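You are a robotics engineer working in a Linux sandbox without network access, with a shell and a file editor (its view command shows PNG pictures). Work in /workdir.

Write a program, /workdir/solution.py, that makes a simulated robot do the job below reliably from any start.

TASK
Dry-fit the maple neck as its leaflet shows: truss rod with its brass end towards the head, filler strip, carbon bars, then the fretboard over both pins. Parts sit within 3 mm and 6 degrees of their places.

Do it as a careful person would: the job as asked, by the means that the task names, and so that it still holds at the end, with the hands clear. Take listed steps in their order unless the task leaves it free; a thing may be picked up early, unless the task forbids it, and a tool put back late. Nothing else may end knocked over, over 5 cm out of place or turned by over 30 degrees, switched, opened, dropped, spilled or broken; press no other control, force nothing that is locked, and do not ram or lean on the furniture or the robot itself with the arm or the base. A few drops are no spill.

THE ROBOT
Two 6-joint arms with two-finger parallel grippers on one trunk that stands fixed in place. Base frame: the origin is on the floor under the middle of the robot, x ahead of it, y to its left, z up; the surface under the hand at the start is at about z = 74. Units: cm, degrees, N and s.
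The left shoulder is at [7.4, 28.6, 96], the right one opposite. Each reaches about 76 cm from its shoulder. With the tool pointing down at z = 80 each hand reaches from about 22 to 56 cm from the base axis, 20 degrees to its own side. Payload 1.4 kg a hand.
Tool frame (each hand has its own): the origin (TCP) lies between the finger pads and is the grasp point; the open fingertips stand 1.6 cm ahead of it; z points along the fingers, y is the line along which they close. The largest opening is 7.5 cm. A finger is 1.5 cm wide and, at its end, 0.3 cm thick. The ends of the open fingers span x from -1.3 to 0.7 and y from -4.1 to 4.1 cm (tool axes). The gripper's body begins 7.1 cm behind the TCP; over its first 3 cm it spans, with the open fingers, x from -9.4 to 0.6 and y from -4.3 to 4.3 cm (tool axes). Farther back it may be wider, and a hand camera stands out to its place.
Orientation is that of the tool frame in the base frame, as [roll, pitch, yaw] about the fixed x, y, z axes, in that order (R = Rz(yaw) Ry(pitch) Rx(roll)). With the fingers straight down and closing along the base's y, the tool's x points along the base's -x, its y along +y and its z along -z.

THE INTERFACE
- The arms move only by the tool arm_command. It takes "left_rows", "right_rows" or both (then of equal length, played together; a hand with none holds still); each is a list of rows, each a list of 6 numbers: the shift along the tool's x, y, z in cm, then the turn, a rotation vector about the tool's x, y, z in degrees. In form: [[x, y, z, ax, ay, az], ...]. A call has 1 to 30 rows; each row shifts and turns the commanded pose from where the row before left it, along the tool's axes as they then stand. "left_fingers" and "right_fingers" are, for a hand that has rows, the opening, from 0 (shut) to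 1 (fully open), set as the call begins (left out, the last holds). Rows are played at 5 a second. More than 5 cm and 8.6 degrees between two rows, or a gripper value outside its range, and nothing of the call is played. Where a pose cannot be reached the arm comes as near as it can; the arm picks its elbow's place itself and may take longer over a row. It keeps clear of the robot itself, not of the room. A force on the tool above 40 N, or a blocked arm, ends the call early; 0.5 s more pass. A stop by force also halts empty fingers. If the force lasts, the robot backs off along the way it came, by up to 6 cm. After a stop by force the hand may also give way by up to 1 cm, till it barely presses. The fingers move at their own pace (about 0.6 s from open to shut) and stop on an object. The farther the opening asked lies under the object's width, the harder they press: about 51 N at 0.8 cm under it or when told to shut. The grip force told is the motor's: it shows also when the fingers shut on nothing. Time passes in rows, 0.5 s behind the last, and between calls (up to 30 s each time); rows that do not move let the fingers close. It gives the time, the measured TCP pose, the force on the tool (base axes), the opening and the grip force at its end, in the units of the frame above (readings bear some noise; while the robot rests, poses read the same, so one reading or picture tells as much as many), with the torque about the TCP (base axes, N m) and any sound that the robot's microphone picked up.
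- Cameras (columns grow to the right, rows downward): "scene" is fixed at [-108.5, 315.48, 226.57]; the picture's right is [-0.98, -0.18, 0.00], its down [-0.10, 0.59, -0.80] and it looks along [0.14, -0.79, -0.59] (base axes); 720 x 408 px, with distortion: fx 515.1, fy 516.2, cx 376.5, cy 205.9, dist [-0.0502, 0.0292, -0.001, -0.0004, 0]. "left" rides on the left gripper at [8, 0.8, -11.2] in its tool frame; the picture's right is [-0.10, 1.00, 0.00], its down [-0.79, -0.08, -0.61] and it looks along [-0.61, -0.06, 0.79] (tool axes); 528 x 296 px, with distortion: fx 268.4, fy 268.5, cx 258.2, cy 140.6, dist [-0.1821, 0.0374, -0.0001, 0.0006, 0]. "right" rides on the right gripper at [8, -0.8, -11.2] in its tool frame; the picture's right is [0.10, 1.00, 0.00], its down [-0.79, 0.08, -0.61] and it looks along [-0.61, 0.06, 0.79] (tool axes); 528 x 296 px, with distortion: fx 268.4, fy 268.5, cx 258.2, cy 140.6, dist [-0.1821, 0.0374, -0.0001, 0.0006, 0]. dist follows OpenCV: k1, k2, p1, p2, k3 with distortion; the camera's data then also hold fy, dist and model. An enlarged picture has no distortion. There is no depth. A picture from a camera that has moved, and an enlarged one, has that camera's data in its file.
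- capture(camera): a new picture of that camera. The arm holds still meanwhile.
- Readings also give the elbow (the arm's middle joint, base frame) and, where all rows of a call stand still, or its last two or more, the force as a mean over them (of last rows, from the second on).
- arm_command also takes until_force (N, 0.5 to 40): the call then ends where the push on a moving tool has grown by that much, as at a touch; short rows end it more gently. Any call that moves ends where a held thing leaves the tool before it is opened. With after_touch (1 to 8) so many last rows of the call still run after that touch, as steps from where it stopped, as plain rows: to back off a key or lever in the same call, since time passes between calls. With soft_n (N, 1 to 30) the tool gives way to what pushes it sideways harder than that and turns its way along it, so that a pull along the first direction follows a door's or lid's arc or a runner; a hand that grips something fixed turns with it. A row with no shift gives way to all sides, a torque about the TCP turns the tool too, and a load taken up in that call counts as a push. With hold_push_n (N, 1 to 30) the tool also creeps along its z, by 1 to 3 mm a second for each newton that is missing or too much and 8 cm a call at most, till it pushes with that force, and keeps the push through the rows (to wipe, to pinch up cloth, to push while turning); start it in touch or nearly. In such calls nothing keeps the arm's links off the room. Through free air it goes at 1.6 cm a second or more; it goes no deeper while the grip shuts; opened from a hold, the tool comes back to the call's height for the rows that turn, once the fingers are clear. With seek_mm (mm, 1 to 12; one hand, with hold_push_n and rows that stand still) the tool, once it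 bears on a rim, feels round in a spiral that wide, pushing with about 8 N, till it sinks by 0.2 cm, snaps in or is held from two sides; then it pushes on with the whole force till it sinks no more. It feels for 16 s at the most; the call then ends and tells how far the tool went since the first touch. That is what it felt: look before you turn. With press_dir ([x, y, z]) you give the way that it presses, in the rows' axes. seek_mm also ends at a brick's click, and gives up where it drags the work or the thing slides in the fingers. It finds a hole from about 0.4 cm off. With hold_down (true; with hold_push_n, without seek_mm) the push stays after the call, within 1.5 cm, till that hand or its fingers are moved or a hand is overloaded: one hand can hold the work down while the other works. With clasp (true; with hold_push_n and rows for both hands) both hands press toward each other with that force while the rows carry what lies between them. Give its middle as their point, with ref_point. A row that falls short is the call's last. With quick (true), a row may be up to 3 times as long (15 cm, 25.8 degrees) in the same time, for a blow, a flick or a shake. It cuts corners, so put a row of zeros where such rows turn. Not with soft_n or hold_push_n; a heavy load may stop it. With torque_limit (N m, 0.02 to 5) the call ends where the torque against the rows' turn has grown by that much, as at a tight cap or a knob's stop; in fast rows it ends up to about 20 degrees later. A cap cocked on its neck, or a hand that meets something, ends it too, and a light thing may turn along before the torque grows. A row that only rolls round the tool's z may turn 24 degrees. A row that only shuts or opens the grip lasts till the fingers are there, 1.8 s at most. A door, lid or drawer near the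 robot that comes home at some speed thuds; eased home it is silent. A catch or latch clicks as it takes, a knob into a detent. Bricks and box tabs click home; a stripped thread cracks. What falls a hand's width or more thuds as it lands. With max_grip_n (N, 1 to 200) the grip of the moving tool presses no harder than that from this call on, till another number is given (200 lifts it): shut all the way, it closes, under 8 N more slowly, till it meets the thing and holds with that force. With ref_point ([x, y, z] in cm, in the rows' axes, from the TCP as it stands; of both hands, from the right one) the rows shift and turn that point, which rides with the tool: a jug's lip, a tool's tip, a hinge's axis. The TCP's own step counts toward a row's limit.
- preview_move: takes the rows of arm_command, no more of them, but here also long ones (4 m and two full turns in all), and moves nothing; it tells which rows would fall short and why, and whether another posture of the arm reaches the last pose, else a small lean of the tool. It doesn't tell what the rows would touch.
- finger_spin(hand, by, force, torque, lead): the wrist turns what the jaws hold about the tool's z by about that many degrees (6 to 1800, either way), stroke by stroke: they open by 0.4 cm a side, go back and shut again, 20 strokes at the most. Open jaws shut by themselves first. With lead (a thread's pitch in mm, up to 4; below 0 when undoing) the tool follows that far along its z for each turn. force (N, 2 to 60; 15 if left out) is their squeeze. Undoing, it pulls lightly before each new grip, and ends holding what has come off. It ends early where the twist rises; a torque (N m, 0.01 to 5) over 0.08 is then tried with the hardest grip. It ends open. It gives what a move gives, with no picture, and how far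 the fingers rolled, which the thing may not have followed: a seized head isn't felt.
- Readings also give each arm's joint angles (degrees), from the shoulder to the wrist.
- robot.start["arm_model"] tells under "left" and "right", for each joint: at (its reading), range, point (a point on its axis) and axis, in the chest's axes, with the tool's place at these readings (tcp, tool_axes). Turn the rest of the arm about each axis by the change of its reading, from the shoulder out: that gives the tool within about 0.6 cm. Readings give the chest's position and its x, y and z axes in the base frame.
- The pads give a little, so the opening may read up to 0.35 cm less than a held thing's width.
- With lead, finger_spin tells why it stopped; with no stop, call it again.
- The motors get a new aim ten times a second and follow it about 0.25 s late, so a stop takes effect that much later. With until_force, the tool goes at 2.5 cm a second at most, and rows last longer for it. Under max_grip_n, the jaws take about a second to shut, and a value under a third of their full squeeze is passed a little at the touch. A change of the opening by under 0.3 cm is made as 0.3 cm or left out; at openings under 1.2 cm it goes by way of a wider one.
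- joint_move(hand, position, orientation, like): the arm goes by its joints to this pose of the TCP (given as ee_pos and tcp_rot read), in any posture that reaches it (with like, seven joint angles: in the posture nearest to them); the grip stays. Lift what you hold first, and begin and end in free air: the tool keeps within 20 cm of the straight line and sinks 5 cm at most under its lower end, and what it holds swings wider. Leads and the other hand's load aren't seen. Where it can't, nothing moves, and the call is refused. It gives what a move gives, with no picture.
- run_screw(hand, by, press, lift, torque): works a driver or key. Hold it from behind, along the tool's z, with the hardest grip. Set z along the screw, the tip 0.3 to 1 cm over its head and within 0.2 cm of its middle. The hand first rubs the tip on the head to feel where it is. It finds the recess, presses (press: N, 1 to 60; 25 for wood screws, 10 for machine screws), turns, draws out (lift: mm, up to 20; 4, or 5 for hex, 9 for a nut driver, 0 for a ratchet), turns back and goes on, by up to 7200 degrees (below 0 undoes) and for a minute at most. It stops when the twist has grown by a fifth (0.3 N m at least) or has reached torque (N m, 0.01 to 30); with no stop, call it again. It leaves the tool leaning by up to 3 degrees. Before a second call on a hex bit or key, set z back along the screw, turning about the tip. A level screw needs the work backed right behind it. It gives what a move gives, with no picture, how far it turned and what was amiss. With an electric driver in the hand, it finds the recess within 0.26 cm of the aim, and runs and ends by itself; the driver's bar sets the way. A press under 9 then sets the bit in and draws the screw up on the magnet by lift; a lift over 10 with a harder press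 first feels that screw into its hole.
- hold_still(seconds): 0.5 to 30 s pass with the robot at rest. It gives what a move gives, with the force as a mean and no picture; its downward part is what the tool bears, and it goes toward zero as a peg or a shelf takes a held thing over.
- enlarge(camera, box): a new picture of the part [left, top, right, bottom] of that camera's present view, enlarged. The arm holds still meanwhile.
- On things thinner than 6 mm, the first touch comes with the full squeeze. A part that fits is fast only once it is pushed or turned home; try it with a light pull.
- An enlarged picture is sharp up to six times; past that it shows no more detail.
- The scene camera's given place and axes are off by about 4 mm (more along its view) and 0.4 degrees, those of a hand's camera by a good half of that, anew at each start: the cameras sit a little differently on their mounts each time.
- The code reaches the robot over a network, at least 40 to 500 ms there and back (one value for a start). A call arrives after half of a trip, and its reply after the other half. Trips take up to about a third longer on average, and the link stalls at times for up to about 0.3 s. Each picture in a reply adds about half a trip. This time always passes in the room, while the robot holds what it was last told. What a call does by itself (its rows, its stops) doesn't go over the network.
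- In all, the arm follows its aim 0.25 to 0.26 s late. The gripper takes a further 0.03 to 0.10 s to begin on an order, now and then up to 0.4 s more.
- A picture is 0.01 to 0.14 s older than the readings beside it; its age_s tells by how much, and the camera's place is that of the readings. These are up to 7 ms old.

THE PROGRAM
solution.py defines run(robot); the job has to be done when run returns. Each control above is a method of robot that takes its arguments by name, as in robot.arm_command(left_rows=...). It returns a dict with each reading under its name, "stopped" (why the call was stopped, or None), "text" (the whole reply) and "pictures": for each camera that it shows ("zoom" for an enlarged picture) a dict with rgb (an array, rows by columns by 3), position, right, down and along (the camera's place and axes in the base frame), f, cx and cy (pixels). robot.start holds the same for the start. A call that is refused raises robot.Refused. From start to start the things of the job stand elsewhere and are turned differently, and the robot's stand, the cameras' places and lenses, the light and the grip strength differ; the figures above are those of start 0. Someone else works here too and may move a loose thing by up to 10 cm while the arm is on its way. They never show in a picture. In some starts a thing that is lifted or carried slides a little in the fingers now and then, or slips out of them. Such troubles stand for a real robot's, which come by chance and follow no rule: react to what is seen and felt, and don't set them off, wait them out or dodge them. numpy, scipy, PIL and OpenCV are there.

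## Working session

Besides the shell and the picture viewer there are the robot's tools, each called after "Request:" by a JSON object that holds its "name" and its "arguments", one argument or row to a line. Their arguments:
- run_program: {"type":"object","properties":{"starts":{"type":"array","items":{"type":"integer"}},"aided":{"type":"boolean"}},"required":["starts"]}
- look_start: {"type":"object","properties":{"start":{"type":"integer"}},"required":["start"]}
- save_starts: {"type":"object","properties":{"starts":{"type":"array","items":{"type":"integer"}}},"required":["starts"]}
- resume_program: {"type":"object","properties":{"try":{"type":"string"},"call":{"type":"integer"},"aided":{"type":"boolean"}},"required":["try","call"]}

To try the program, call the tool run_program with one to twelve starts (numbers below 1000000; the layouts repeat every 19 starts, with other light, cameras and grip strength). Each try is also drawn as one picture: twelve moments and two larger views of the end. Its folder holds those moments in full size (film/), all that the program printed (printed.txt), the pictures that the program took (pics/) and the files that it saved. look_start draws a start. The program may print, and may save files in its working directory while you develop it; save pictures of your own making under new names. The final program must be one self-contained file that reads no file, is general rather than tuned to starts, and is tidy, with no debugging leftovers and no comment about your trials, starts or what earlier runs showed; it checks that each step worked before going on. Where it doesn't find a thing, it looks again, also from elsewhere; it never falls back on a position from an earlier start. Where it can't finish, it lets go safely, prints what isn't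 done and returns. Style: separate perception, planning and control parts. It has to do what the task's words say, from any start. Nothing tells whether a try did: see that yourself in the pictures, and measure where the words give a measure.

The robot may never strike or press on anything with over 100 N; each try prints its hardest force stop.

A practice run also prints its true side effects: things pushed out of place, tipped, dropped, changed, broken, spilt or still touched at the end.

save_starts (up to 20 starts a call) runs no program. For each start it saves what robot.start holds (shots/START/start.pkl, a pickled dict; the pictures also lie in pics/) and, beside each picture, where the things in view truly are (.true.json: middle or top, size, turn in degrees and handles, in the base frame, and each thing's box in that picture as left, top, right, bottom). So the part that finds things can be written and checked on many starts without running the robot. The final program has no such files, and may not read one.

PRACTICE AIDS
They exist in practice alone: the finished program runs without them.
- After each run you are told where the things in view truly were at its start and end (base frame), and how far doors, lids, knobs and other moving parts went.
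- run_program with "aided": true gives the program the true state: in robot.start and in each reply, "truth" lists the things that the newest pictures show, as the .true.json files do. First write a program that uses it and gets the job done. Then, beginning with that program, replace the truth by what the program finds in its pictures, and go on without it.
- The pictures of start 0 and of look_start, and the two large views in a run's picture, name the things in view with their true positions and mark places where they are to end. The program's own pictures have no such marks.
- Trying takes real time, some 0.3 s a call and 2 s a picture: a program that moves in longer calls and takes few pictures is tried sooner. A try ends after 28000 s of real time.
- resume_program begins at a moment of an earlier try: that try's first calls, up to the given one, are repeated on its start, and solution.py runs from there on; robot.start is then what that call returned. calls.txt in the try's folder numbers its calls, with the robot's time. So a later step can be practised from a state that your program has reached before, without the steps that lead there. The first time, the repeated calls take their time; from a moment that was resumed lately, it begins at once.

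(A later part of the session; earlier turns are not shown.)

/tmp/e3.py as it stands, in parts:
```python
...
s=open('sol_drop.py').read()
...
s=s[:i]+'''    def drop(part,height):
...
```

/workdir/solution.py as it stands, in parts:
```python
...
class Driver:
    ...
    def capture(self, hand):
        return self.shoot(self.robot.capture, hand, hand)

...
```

View /workdir/v/e1.png

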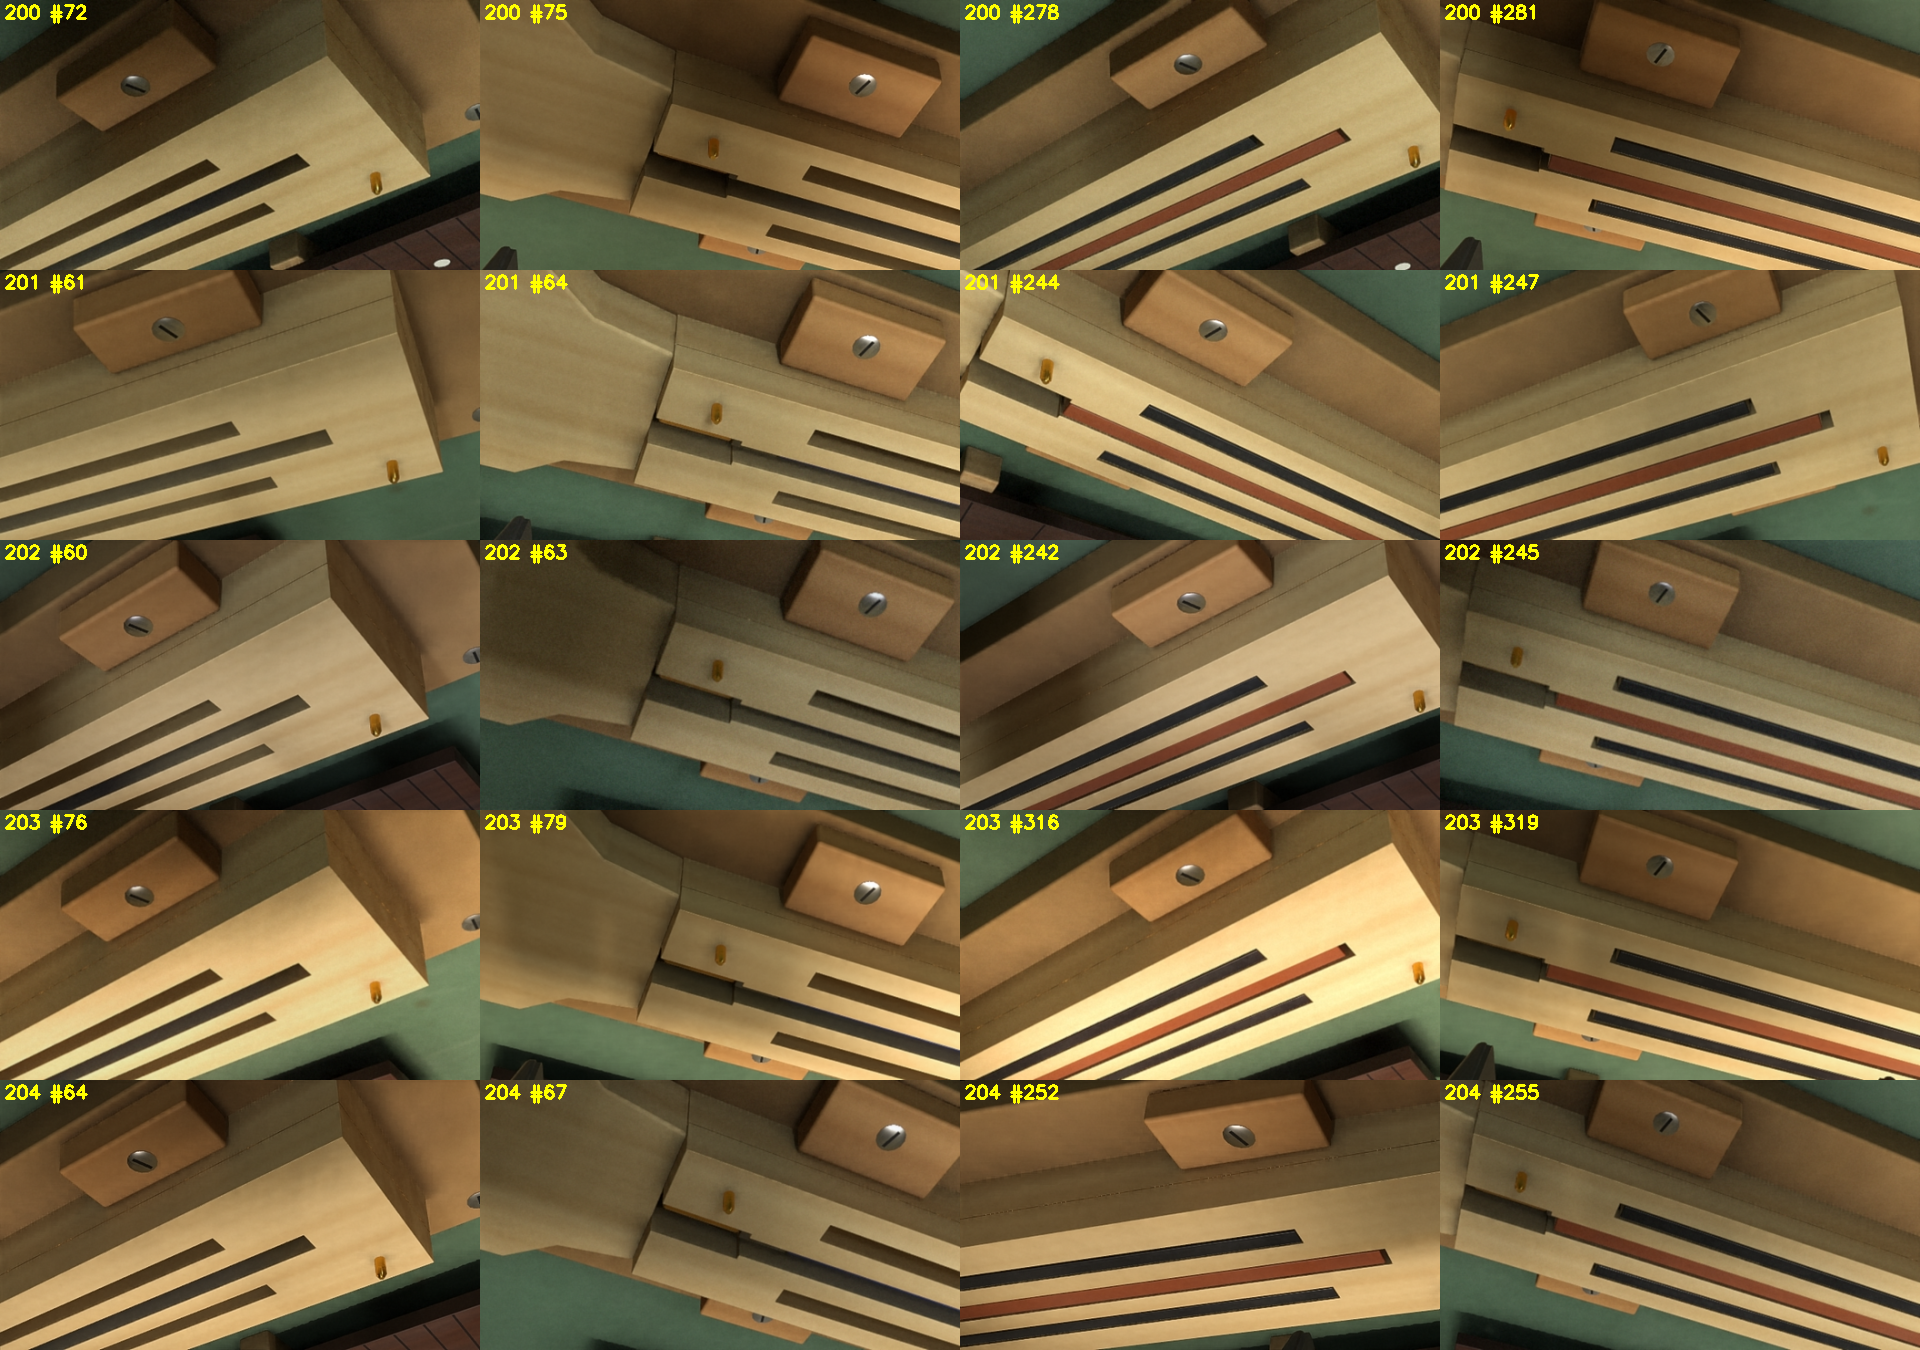

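View /workdir/v/e2.png

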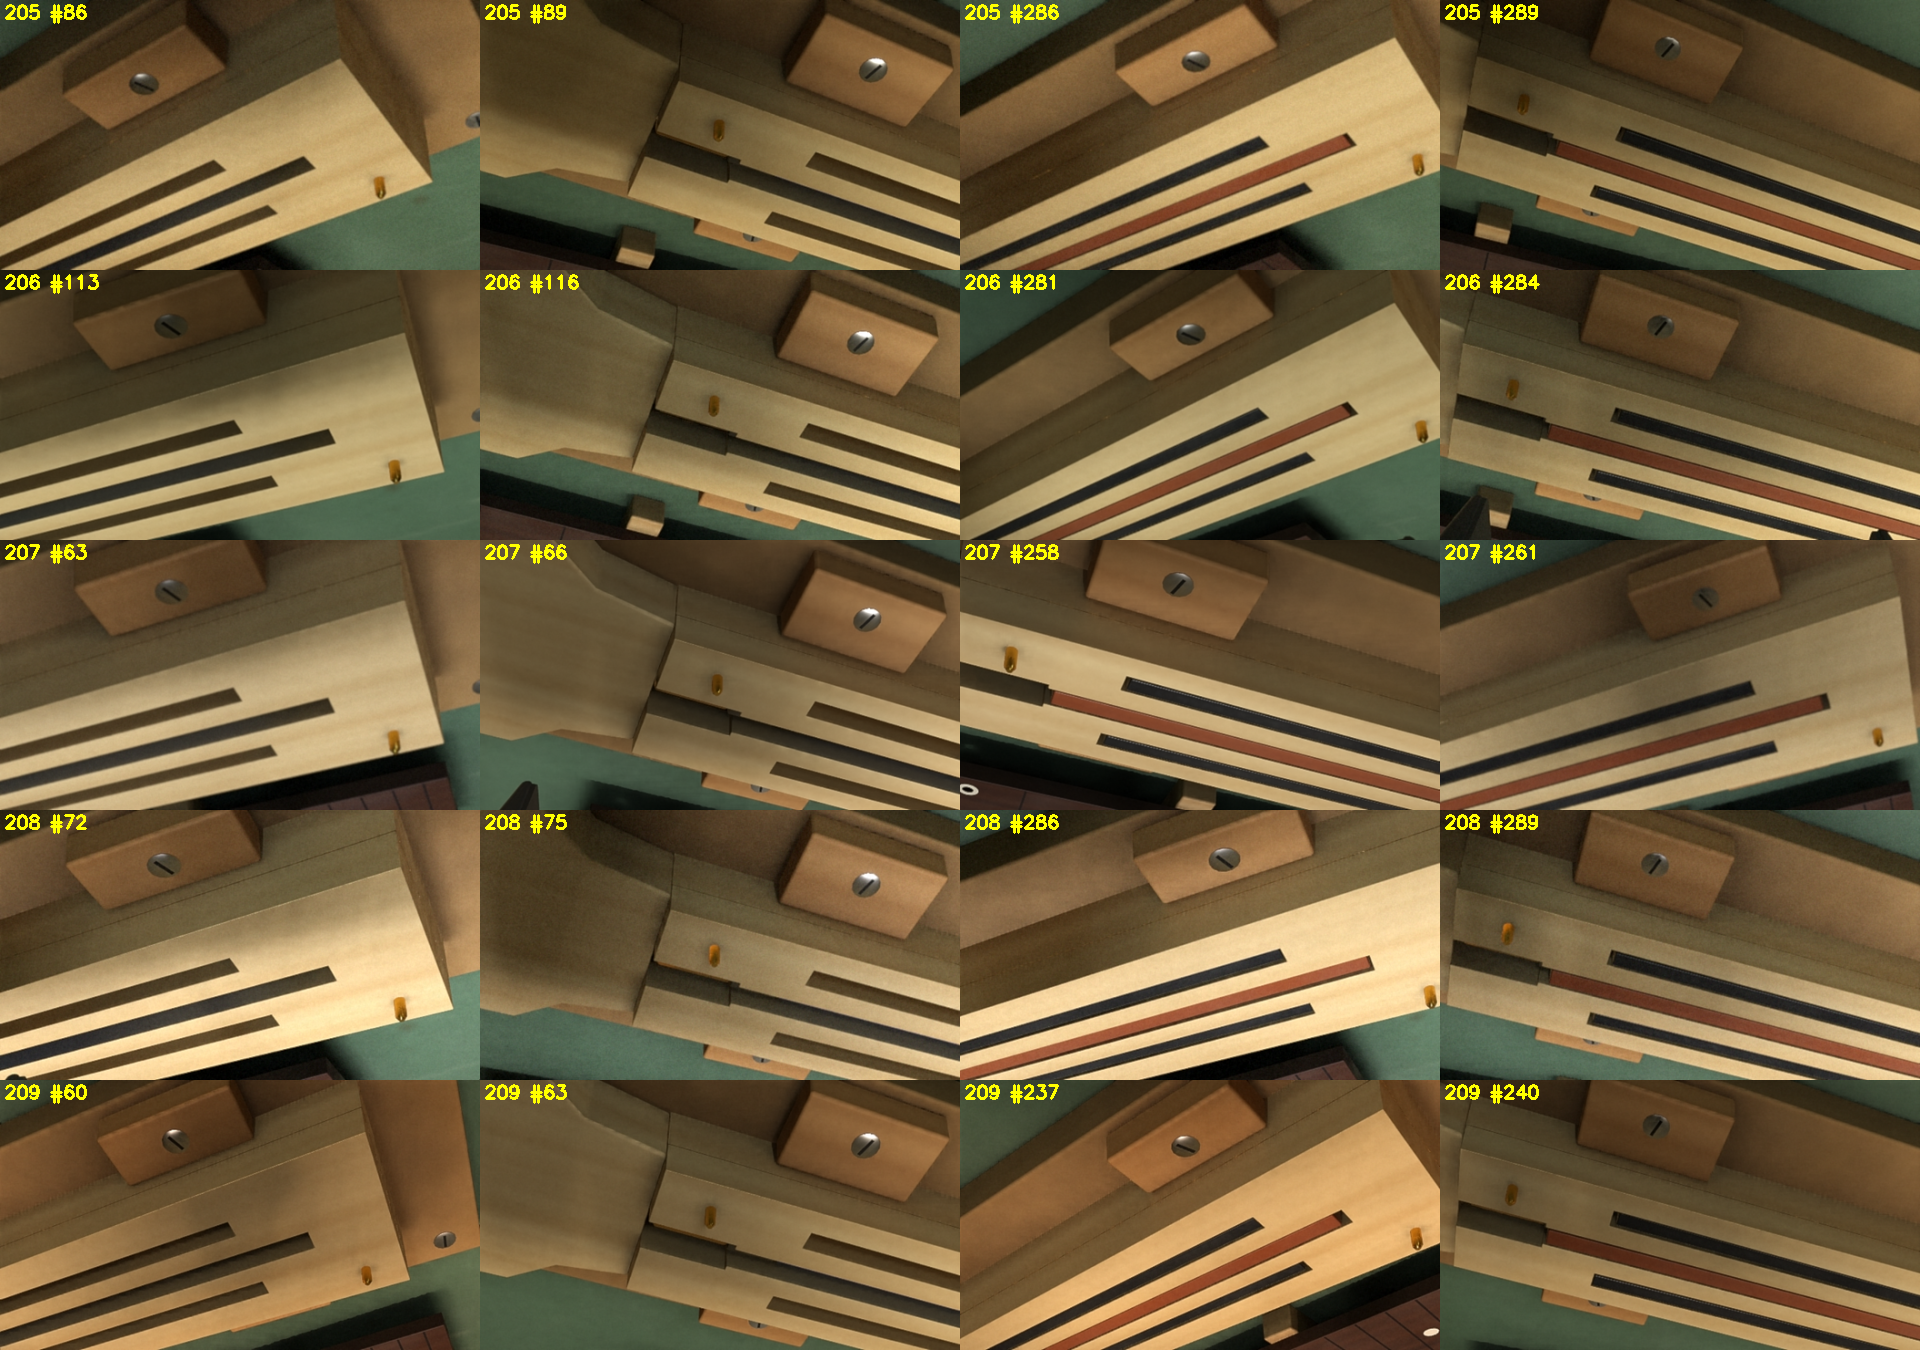

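```bash
cd /workdir; cat > dev/sol_probe.py <<'E'
def run(robot):
    seen={}
    for r in (robot.start, robot.capture(camera='left'), robot.capture(camera='right')):
        for t in r.get('truth',[]):
            if any(w in t['name'] for w in ('truss','filler','carbon')): seen[(t['name'],tuple(t['centre']))]={k:v for k,v in t.items() if k in('turn','turned','tilt','yaw','turn_deg')}
    for k,v in seen.items(): print(k,v)
E
cmp solution.py dev/final_v1.txt && cp dev/sol_probe.py solution.py
```

```text
(no output)
```

Request:
{"name": "resume_program", "arguments": {
  "try": "035_start200",
  "call": 285,
  "aided": true
}}

```text
start 200: the program ran to its end; ended at 417 s after 2 calls; force stops 0; side effects: none; picture: runs/036_start200/film.png
truly, at the start (base frame, cm): truss rod middle [31.8, -23.1, 75.7], turned -95.0 degrees; mahogany filler strip middle [25.8, -22.5, 75.5], turned -95.0 degrees; carbon bar middle [28.8, -22.9, 75.7], turned -95.0 degrees; carbon bar middle [34.7, -24.1, 75.7], turned -95.0 degrees; slotted fretboard middle [56.1, -12.9, 75.5], turned -88.0 degrees; tuner bushing middle [26.5, 20.5, 75.6], turned -5.0 degrees; strip rest middle [30.3, -22.6, 74.7], turned -95.0 degrees; tuner bushing middle [26.5, 23.7, 75.6], turned -22.0 degrees; tuner bushing middle [26.5, 26.9, 75.6], turned -39.0 degrees; bushing block middle [26.5, 28.5, 74.8], turned -90.0 degrees; slotted bone nut middle [31.8, 28.5, 74.5], turned -86.0 degrees; tuner bushing middle [26.5, 30.1, 75.6], turned -56.0 degrees; fretboard rest middle [56.1, -12.9, 74.6], turned -88.0 degrees; tuner bushing middle [26.5, 33.3, 75.6], turned -73.0 degrees
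truly, at the end (base frame, cm): mahogany filler strip middle [44.0, -14.9, 77.1], turned -90.0 degrees; carbon bar middle [45.4, -14.9, 76.9], turned -90.0 degrees; carbon bar middle [42.6, -15.1, 76.9], turned -90.0 degrees; slotted fretboard middle [56.1, -12.9, 75.5], turned -88.0 degrees; fretboard rest middle [56.1, -12.9, 74.6], turned -88.0 degrees; strip rest middle [30.2, -22.6, 74.7], turned -94.0 degrees; neck leaflet middle [72.7, -26.3, 87.3], turned -91.0 degrees; bushing block middle [26.5, 28.5, 74.8], turned -90.0 degrees
('truss rod', (44.0, -16.1, 76.3)) {'yaw': -90.0, 'tilt': 0}
('mahogany filler strip', (44.0, -14.9, 77.1)) {'yaw': -90.0, 'tilt': 0}
('carbon bar', (45.4, -14.9, 76.9)) {'yaw': -90.0, 'tilt': 0}
('carbon bar', (42.6, -15.1, 76.9)) {'yaw': -90.0, 'tilt': 0}
```

Request:
{"name": "resume_program", "arguments": {
  "try": "035_start201",
  "call": 251,
  "aided": true
}}

```text
start 201: the program ran to its end; ended at 255 s after 2 calls; force stops 0; side effects: none; picture: runs/037_start201/film.png
truly, at the start (base frame, cm): truss rod middle [35.1, 2.3, 75.7], turned -91.0 degrees; mahogany filler strip middle [29.1, 2.4, 75.5], turned -91.0 degrees; carbon bar middle [32.1, 2.3, 75.7], turned -91.0 degrees; carbon bar middle [38.1, 1.4, 75.7], turned -91.0 degrees; slotted fretboard middle [60.6, -7.2, 75.5], turned -88.0 degrees; strip rest middle [33.6, 2.7, 74.7], turned -91.0 degrees; tuner bushing middle [31.5, 35.5, 75.6], turned -5.0 degrees; tuner bushing middle [31.5, 38.7, 75.6], turned -22.0 degrees; tuner bushing middle [31.5, 41.9, 75.6], turned -39.0 degrees; bushing block middle [31.5, 43.5, 74.8], turned -90.0 degrees; tuner bushing middle [31.5, 45.1, 75.6], turned -56.0 degrees; slotted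 bone nut middle [36.8, 43.5, 74.5], turned -86.0 degrees; tuner bushing middle [31.5, 48.3, 75.6], turned -73.0 degrees; tuner bushing middle [31.5, 51.5, 75.6], turned -90.0 degrees; fretboard rest middle [60.6, -7.2, 74.6], turned -88.0 degrees
truly, at the end (base frame, cm): truss rod middle [49.0, -1.1, 76.3], turned -90.0 degrees; mahogany filler strip middle [49.0, -0.1, 77.1], turned -90.0 degrees; carbon bar middle [47.7, -0.1, 76.9], turned -90.0 degrees; carbon bar middle [50.4, -0.1, 76.9], turned -90.0 degrees; slotted fretboard middle [60.6, -7.2, 75.5], turned -88.0 degrees; fretboard rest middle [60.6, -7.2, 74.6], turned -88.0 degrees; strip rest middle [33.3, 2.7, 74.7], turned -91.0 degrees; neck leaflet middle [78.2, -5.9, 87.3], turned -90.0 degrees; bushing block middle [31.5, 43.5, 74.8], turned -90.0 degrees
('truss rod', (49.0, -1.1, 76.3)) {'yaw': -90.0, 'tilt': 0}
('mahogany filler strip', (49.0, -0.1, 77.1)) {'yaw': -90.0, 'tilt': 0}
('carbon bar', (47.7, -0.1, 76.9)) {'yaw': -90.0, 'tilt': 0}
('carbon bar', (50.4, -0.1, 76.9)) {'yaw': -90.0, 'tilt': 0}
```

Request:
{"name": "resume_program", "arguments": {
  "try": "035_start202",
  "call": 249,
  "aided": true
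}}

```text
start 202: the program ran to its end; ended at 319 s after 2 calls; force stops 0; side effects: none; picture: runs/038_start202/film.png
truly, at the start (base frame, cm): truss rod middle [30.3, -17.3, 75.7], turned -91.0 degrees; mahogany filler strip middle [24.3, -17.1, 75.5], turned -91.0 degrees; carbon bar middle [27.3, -17.3, 75.7], turned -91.0 degrees; carbon bar middle [33.3, -18.2, 75.7], turned -91.0 degrees; slotted fretboard middle [55.8, -10.9, 75.5], turned -89.0 degrees; strip rest middle [28.8, -16.9, 74.7], turned -91.0 degrees; tuner bushing middle [26.5, 25.5, 75.6], turned -5.0 degrees; tuner bushing middle [26.5, 28.7, 75.6], turned -22.0 degrees; fretboard rest middle [55.8, -10.9, 74.6], turned -89.0 degrees; tuner bushing middle [26.5, 31.9, 75.6], turned -39.0 degrees; bushing block middle [26.5, 33.5, 74.8], turned -90.0 degrees; slotted bone nut middle [31.8, 33.5, 74.5], turned -86.0 degrees; tuner bushing middle [26.5, 35.1, 75.6], turned -56.0 degrees
truly, at the end (base frame, cm): truss rod middle [44.0, -11.1, 76.3], turned -90.0 degrees; mahogany filler strip middle [44.0, -9.8, 77.1], turned -90.0 degrees; carbon bar middle [45.3, -9.9, 76.9], turned -90.0 degrees; carbon bar middle [42.6, -10.0, 76.9], turned -90.0 degrees; slotted fretboard middle [55.8, -10.9, 75.5], turned -89.0 degrees; fretboard rest middle [55.8, -10.9, 74.6], turned -89.0 degrees; neck leaflet middle [71.9, -12.3, 87.3], turned -89.0 degrees; bushing block middle [26.5, 33.5, 74.8], turned -90.0 degrees
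('truss rod', (44.0, -11.1, 76.3)) {'yaw': -90.0, 'tilt': 0}
('mahogany filler strip', (44.0, -9.8, 77.1)) {'yaw': -90.0, 'tilt': 0}
('carbon bar', (45.3, -9.9, 76.9)) {'yaw': -90.0, 'tilt': 0}
('carbon bar', (42.6, -10.0, 76.9)) {'yaw': -90.0, 'tilt': 0}
```

Request:
{"name": "resume_program", "arguments": {
  "try": "035_start203",
  "call": 323,
  "aided": true
}}

```text
start 203: the program ran to its end; ended at 320 s after 2 calls; force stops 0; side effects: none; picture: runs/039_start203/film.png
truly, at the start (base frame, cm): truss rod middle [36.8, 0.3, 75.7], turned -89.0 degrees; mahogany filler strip middle [30.8, 0.3, 75.5], turned -89.0 degrees; carbon bar middle [33.8, 0.2, 75.7], turned -89.0 degrees; carbon bar middle [39.9, -0.6, 75.7], turned -89.0 degrees; slotted fretboard middle [61.4, -9.4, 75.5], turned -92.0 degrees; strip rest middle [35.3, 0.6, 74.7], turned -89.0 degrees; tuner bushing middle [31.5, 30.5, 75.6], turned -5.0 degrees; tuner bushing middle [31.5, 33.7, 75.6], turned -22.0 degrees; tuner bushing middle [31.5, 36.9, 75.6], turned -39.0 degrees; bushing block middle [31.5, 38.5, 74.8], turned -90.0 degrees; tuner bushing middle [31.5, 40.1, 75.6], turned -56.0 degrees; slotted bone nut middle [36.8, 38.5, 74.5], turned -86.0 degrees; tuner bushing middle [31.5, 43.3, 75.6], turned -73.0 degrees; fretboard rest middle [61.4, -9.4, 74.6], turned -92.0 degrees; tuner bushing middle [31.5, 46.5, 75.6], turned -90.0 degrees
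truly, at the end (base frame, cm): truss rod middle [49.0, -6.1, 76.3], turned -90.0 degrees; mahogany filler strip middle [49.0, -5.0, 77.1], turned -90.0 degrees; carbon bar middle [47.7, -4.9, 76.9], turned -90.0 degrees; carbon bar middle [50.4, -4.9, 76.9], turned -90.0 degrees; slotted fretboard middle [61.4, -9.4, 75.5], turned -92.0 degrees; strip rest middle [35.3, 0.5, 74.7], turned -89.0 degrees; fretboard rest middle [61.4, -9.4, 74.6], turned -92.0 degrees; neck leaflet middle [77.4, -8.5, 87.3], turned -91.0 degrees; bushing block middle [31.5, 38.5, 74.8], turned -90.0 degrees
('truss rod', (49.0, -6.1, 76.3)) {'yaw': -90.0, 'tilt': 0}
('mahogany filler strip', (49.0, -5.0, 77.1)) {'yaw': -90.0, 'tilt': 0}
('carbon bar', (47.7, -4.9, 76.9)) {'yaw': -90.0, 'tilt': 0}
('carbon bar', (50.4, -4.9, 76.9)) {'yaw': -90.0, 'tilt': 0}
```

Request:
{"name": "resume_program", "arguments": {
  "try": "035_start204",
  "call": 259,
  "aided": true
}}

```text
start 204: the program ran to its end; ended at 306 s after 2 calls; force stops 0; side effects: none; picture: runs/040_start204/film.png
truly, at the start (base frame, cm): truss rod middle [30.5, -7.9, 75.7], turned -97.0 degrees; mahogany filler strip middle [24.6, -7.1, 75.5], turned -97.0 degrees; carbon bar middle [27.6, -7.6, 75.7], turned -97.0 degrees; carbon bar middle [33.4, -9.2, 75.7], turned -97.0 degrees; slotted fretboard middle [56.1, -4.4, 75.5], turned -90.0 degrees; strip rest middle [29.1, -7.4, 74.7], turned -97.0 degrees; tuner bushing middle [26.5, 30.5, 75.6], turned -5.0 degrees; tuner bushing middle [26.5, 33.7, 75.6], turned -22.0 degrees; fretboard rest middle [56.1, -4.4, 74.6], turned -90.0 degrees; tuner bushing middle [26.5, 36.9, 75.6], turned -39.0 degrees; bushing block middle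 [26.5, 38.5, 74.8], turned -90.0 degrees; slotted bone nut middle [31.8, 38.5, 74.5], turned -86.0 degrees; tuner bushing middle [26.5, 40.1, 75.6], turned -56.0 degrees; neck leaflet middle [72.3, -11.2, 87.3], turned -92.0 degrees
truly, at the end (base frame, cm): truss rod middle [44.0, -6.1, 76.3], turned -90.0 degrees; mahogany filler strip middle [44.0, -4.9, 77.1], turned -90.0 degrees; carbon bar middle [45.4, -5.0, 76.9], turned -90.0 degrees; carbon bar middle [42.7, -5.0, 76.9], turned -90.0 degrees; slotted fretboard middle [56.1, -4.4, 75.5], turned -90.0 degrees; fretboard rest middle [56.1, -4.4, 74.6], turned -90.0 degrees; strip rest middle [29.2, -7.4, 74.7], turned -97.0 degrees; neck leaflet middle [72.3, -11.2, 87.3], turned -92.0 degrees; bushing block middle [26.5, 38.5, 74.8], turned -90.0 degrees
('truss rod', (44.0, -6.1, 76.3)) {'yaw': -90.0, 'tilt': 0}
('mahogany filler strip', (44.0, -4.9, 77.1)) {'yaw': -90.0, 'tilt': 0}
('carbon bar', (45.4, -5.0, 76.9)) {'yaw': -90.0, 'tilt': 0}
('carbon bar', (42.7, -5.0, 76.9)) {'yaw': -90.0, 'tilt': 0}
```

Request:
{"name": "resume_program", "arguments": {
  "try": "035_start205",
  "call": 293,
  "aided": true
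}}

```text
start 205: the program ran to its end; ended at 412 s after 2 calls; force stops 0; side effects: none; picture: runs/041_start205/film.png
truly, at the start (base frame, cm): truss rod middle [31.9, -14.9, 75.7], turned -86.0 degrees; mahogany filler strip middle [25.9, -15.3, 75.5], turned -86.0 degrees; carbon bar middle [28.9, -15.2, 75.7], turned -86.0 degrees; carbon bar middle [34.9, -15.6, 75.7], turned -86.0 degrees; slotted fretboard middle [54.6, -18.1, 75.5], turned -88.0 degrees; strip rest middle [30.4, -14.7, 74.7], turned -86.0 degrees; tuner bushing middle [26.5, 25.5, 75.6], turned -5.0 degrees; tuner bushing middle [26.5, 28.7, 75.6], turned -22.0 degrees; tuner bushing middle [26.5, 31.9, 75.6], turned -39.0 degrees; fretboard rest middle [54.6, -18.1, 74.6], turned -88.0 degrees; bushing block middle [26.5, 33.5, 74.8], turned -90.0 degrees; slotted bone nut middle [31.8, 33.5, 74.5], turned -86.0 degrees; tuner bushing middle [26.5, 35.1, 75.6], turned -56.0 degrees
truly, at the end (base frame, cm): truss rod middle [44.0, -11.2, 76.3], turned -90.0 degrees; mahogany filler strip middle [44.0, -9.8, 77.1], turned -90.0 degrees; carbon bar middle [42.6, -9.9, 76.9], turned -90.0 degrees; carbon bar middle [45.4, -9.9, 76.9], turned -90.0 degrees; slotted fretboard middle [54.6, -18.1, 75.5], turned -88.0 degrees; fretboard rest middle [54.6, -18.1, 74.6], turned -88.0 degrees; strip rest middle [29.9, -14.7, 74.7], turned -86.0 degrees; neck leaflet middle [71.3, -8.7, 87.3], turned -90.0 degrees; bushing block middle [26.5, 33.5, 74.8], turned -90.0 degrees
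('truss rod', (44.0, -11.2, 76.3)) {'yaw': -90.0, 'tilt': 0}
('mahogany filler strip', (44.0, -9.8, 77.1)) {'yaw': -90.0, 'tilt': 0}
('carbon bar', (42.6, -9.9, 76.9)) {'yaw': -90.0, 'tilt': 0}
('carbon bar', (45.4, -9.9, 76.9)) {'yaw': -90.0, 'tilt': 0}
```

Request:
{"name": "resume_program", "arguments": {
  "try": "035_start206",
  "call": 288,
  "aided": true
}}

```text
start 206: the program ran to its end; ended at 328 s after 2 calls; force stops 0; side effects: none; picture: runs/042_start206/film.png
truly, at the start (base frame, cm): truss rod middle [36.8, -11.9, 75.7], turned -93.0 degrees; mahogany filler strip middle [30.8, -11.5, 75.5], turned -93.0 degrees; carbon bar middle [33.8, -11.8, 75.7], turned -93.0 degrees; carbon bar middle [39.8, -13.0, 75.7], turned -93.0 degrees; slotted fretboard middle [60.1, -13.4, 75.5], turned -92.0 degrees; strip rest middle [35.3, -11.5, 74.7], turned -93.0 degrees; tuner bushing middle [31.5, 30.5, 75.6], turned -5.0 degrees; tuner bushing middle [31.5, 33.7, 75.6], turned -22.0 degrees; tuner bushing middle [31.5, 36.9, 75.6], turned -39.0 degrees; fretboard rest middle [60.1, -13.4, 74.6], turned -92.0 degrees; bushing block middle [31.5, 38.5, 74.8], turned -90.0 degrees; tuner bushing middle [31.5, 40.1, 75.6], turned -56.0 degrees; slotted bone nut middle [36.8, 38.5, 74.5], turned -86.0 degrees
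truly, at the end (base frame, cm): mahogany filler strip middle [49.0, -4.9, 77.1], turned -90.0 degrees; carbon bar middle [50.4, -4.9, 76.9], turned -90.0 degrees; carbon bar middle [47.6, -4.9, 76.9], turned -90.0 degrees; slotted fretboard middle [60.1, -13.4, 75.5], turned -92.0 degrees; fretboard rest middle [60.1, -13.4, 74.6], turned -92.0 degrees; strip rest middle [34.8, -11.5, 74.7], turned -93.0 degrees; neck leaflet middle [77.1, -4.7, 87.3], turned -88.0 degrees; bushing block middle [31.5, 38.5, 74.8], turned -90.0 degrees
('truss rod', (49.0, -6.1, 76.3)) {'yaw': -90.0, 'tilt': 0}
('mahogany filler strip', (49.0, -4.9, 77.1)) {'yaw': -90.0, 'tilt': 0}
('carbon bar', (50.4, -4.9, 76.9)) {'yaw': -90.0, 'tilt': 0}
('carbon bar', (47.6, -4.9, 76.9)) {'yaw': -90.0, 'tilt': 0}
```

Request:
{"name": "resume_program", "arguments": {
  "try": "035_start207",
  "call": 265,
  "aided": true
}}

```text
start 207: the program ran to its end; ended at 308 s after 2 calls; force stops 0; side effects: none; picture: runs/043_start207/film.png
truly, at the start (base frame, cm): truss rod middle [41.5, -9.5, 75.7], turned -88.0 degrees; mahogany filler strip middle [35.5, -9.6, 75.5], turned -88.0 degrees; carbon bar middle [38.5, -9.6, 75.7], turned -88.0 degrees; carbon bar middle [44.5, -10.2, 75.7], turned -88.0 degrees; slotted fretboard middle [64.7, -0.4, 75.5], turned -90.0 degrees; strip rest middle [40.0, -9.2, 74.7], turned -88.0 degrees; tuner bushing middle [36.5, 35.5, 75.6], turned -5.0 degrees; tuner bushing middle [36.5, 38.7, 75.6], turned -22.0 degrees; tuner bushing middle [36.5, 41.9, 75.6], turned -39.0 degrees; fretboard rest middle [64.7, -0.4, 74.6], turned -90.0 degrees
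truly, at the end (base frame, cm): truss rod middle [54.0, -1.3, 76.3], turned -90.0 degrees; mahogany filler strip middle [54.0, 0.1, 77.1], turned -90.0 degrees; carbon bar middle [55.4, 0.1, 76.9], turned -90.0 degrees; carbon bar middle [52.6, 0.0, 76.9], turned -90.0 degrees; slotted fretboard middle [64.7, -0.4, 75.5], turned -90.0 degrees; fretboard rest middle [64.7, -0.4, 74.6], turned -90.0 degrees; strip rest middle [39.6, -9.2, 74.7], turned -88.0 degrees; neck leaflet middle [81.0, -5.0, 87.3], turned -89.0 degrees; bushing block middle [36.5, 43.5, 74.8], turned -90.0 degrees
('truss rod', (54.0, -1.3, 76.3)) {'yaw': -90.0, 'tilt': 0}
('mahogany filler strip', (54.0, 0.1, 77.1)) {'yaw': -90.0, 'tilt': 0}
('carbon bar', (55.4, 0.1, 76.9)) {'yaw': -90.0, 'tilt': 0}
('carbon bar', (52.6, 0.0, 76.9)) {'yaw': -90.0, 'tilt': 0}
```

Request:
{"name": "resume_program", "arguments": {
  "try": "035_start208",
  "call": 293,
  "aided": true
}}

```text
start 208: the program ran to its end; ended at 338 s after 2 calls; force stops 0; side effects: none; picture: runs/044_start208/film.png
truly, at the start (base frame, cm): truss rod middle [39.9, -10.4, 75.7], turned -86.0 degrees; mahogany filler strip middle [33.9, -10.8, 75.5], turned -86.0 degrees; carbon bar middle [36.9, -10.7, 75.7], turned -86.0 degrees; carbon bar middle [42.9, -11.0, 75.7], turned -86.0 degrees; slotted fretboard middle [65.9, -14.7, 75.5], turned -87.0 degrees; strip rest middle [38.3, -10.1, 74.7], turned -86.0 degrees; tuner bushing middle [36.5, 25.5, 75.6], turned -5.0 degrees; tuner bushing middle [36.5, 28.7, 75.6], turned -22.0 degrees; tuner bushing middle [36.5, 31.9, 75.6], turned -39.0 degrees; bushing block middle [36.5, 33.5, 74.8], turned -90.0 degrees; tuner bushing middle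 [36.5, 35.1, 75.6], turned -56.0 degrees; slotted bone nut middle [41.8, 33.5, 74.5], turned -86.0 degrees; tuner bushing middle [36.5, 38.3, 75.6], turned -73.0 degrees; fretboard rest middle [65.9, -14.7, 74.6], turned -87.0 degrees; tuner bushing middle [36.5, 41.5, 75.6], turned -90.0 degrees
truly, at the end (base frame, cm): mahogany filler strip middle [54.0, -9.8, 77.1], turned -90.0 degrees; carbon bar middle [52.6, -10.0, 76.9], turned -90.0 degrees; carbon bar middle [55.3, -9.9, 76.9], turned -90.0 degrees; slotted fretboard middle [65.9, -14.7, 75.5], turned -87.0 degrees; strip rest middle [37.6, -10.2, 74.7], turned -86.0 degrees; fretboard rest middle [65.9, -14.7, 74.6], turned -87.0 degrees; neck leaflet middle [83.3, -18.1, 87.3], turned -90.0 degrees; bushing block middle [36.5, 33.5, 74.8], turned -90.0 degrees
('truss rod', (54.0, -11.1, 76.3)) {'yaw': -90.0, 'tilt': 0}
('mahogany filler strip', (54.0, -9.8, 77.1)) {'yaw': -90.0, 'tilt': 0}
('carbon bar', (52.6, -10.0, 76.9)) {'yaw': -90.0, 'tilt': 0}
('carbon bar', (55.3, -9.9, 76.9)) {'yaw': -90.0, 'tilt': 0}
```

Request:
{"name": "resume_program", "arguments": {
  "try": "035_start209",
  "call": 244,
  "aided": true
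}}

```text
start 209: the program ran to its end; ended at 327 s after 2 calls; force stops 0; side effects: none; picture: runs/045_start209/film.png
truly, at the start (base frame, cm): truss rod middle [30.7, -10.5, 75.7], turned -96.0 degrees; mahogany filler strip middle [24.7, -9.8, 75.5], turned -96.0 degrees; carbon bar middle [27.7, -10.3, 75.7], turned -96.0 degrees; carbon bar middle [33.6, -11.7, 75.7], turned -96.0 degrees; slotted fretboard middle [56.1, 0.8, 75.5], turned -87.0 degrees; strip rest middle [29.2, -10.0, 74.7], turned -96.0 degrees; fretboard rest middle [56.1, 0.8, 74.6], turned -87.0 degrees; slotted bone nut middle [31.8, 43.5, 74.5], turned -86.0 degrees; bushing block middle [26.5, 43.5, 74.8], turned -90.0 degrees; neck leaflet middle [72.6, -6.2, 87.3], turned -90.0 degrees
truly, at the end (base frame, cm): truss rod middle [44.0, -1.1, 76.3], turned -90.0 degrees; mahogany filler strip middle [44.0, 0.0, 77.1], turned -90.0 degrees; carbon bar middle [42.6, 0.1, 76.9], turned -90.0 degrees; carbon bar middle [45.4, -0.1, 76.9], turned -90.0 degrees; slotted fretboard middle [56.1, 0.8, 75.5], turned -87.0 degrees; fretboard rest middle [56.1, 0.8, 74.6], turned -87.0 degrees; strip rest middle [29.1, -10.0, 74.7], turned -96.0 degrees; neck leaflet middle [72.6, -6.2, 87.3], turned -90.0 degrees
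('truss rod', (44.0, -1.1, 76.3)) {'yaw': -90.0, 'tilt': 0}
('mahogany filler strip', (44.0, 0.0, 77.1)) {'yaw': -90.0, 'tilt': 0}
('carbon bar', (42.6, 0.1, 76.9)) {'yaw': -90.0, 'tilt': 0}
('carbon bar', (45.4, -0.1, 76.9)) {'yaw': -90.0, 'tilt': 0}
```

```bash
cd /workdir; cp dev/final_v1.txt solution.py; cmp solution.py runs/035_start200/solution.py && echo same; sed -n 20,48p runs/035_start206/calls.txt | tr '\n' ';'; cat > dev/pc.py <<'E'
import sys,glob,cv2,numpy as np
d=glob.glob(f'/workdir/runs/{sys.argv[1]}')[0]
L=[l.split() for l in open(d+'/calls.txt') if l[0].isdigit()]
P=[p for p in sorted(glob.glob(d+'/pics/*.png')) if '/000_' not in p]
idx=[int(l[0]) for l in L if l[3] in('capture','enlarge')]; pic=dict(zip(idx,P))
want=[]
for a in sys.argv[2:]:
    lo,_,hi=a.partition('-'); want+=[i for i in idx if int(lo)<=i<=int(hi or lo)]
ims=[]
for i in want:
    im=cv2.resize(cv2.imread(pic[i]),(480,270),interpolation=cv2.INTER_AREA); cv2.putText(im,f'#{i} {pic[i].split("_")[-1][:-4]}',(4,18),0,.6,(0,255,255),2); ims.append(im)
ims+=[0*ims[0]]*(-len(ims)%3)
cv2.imwrite('/workdir/v/s.png',np.vstack([np.hstack(ims[k:k+3]) for k in range(0,len(ims),3)]))
E
python3 dev/pc.py 035_start206 19-41
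```

```text
same
20 25.2 s capture;21 25.4 s enlarge;22 28.2 s arm_command;23 28.3 s enlarge;24 30.5 s arm_command;25 30.6 s enlarge;26 32.7 s arm_command;27 32.9 s enlarge;28 34.4 s arm_command;29 34.5 s enlarge;30 36.9 s arm_command;31 37.7 s joint_move;32 39.1 s arm_command;33 41.8 s arm_command;34 46.2 s arm_command;35 49.0 s arm_command;36 52.7 s arm_command;37 52.8 s capture;38 55.0 s arm_command;39 55.2 s capture;40 57.1 s capture;41 57.3 s capture;42 57.5 s enlarge;43 57.7 s enlarge;44 57.9 s enlarge;45 58.0 s enlarge;46 62.0 s enlarge;47 62.2 s enlarge;48 62.4 s enlarge;
```

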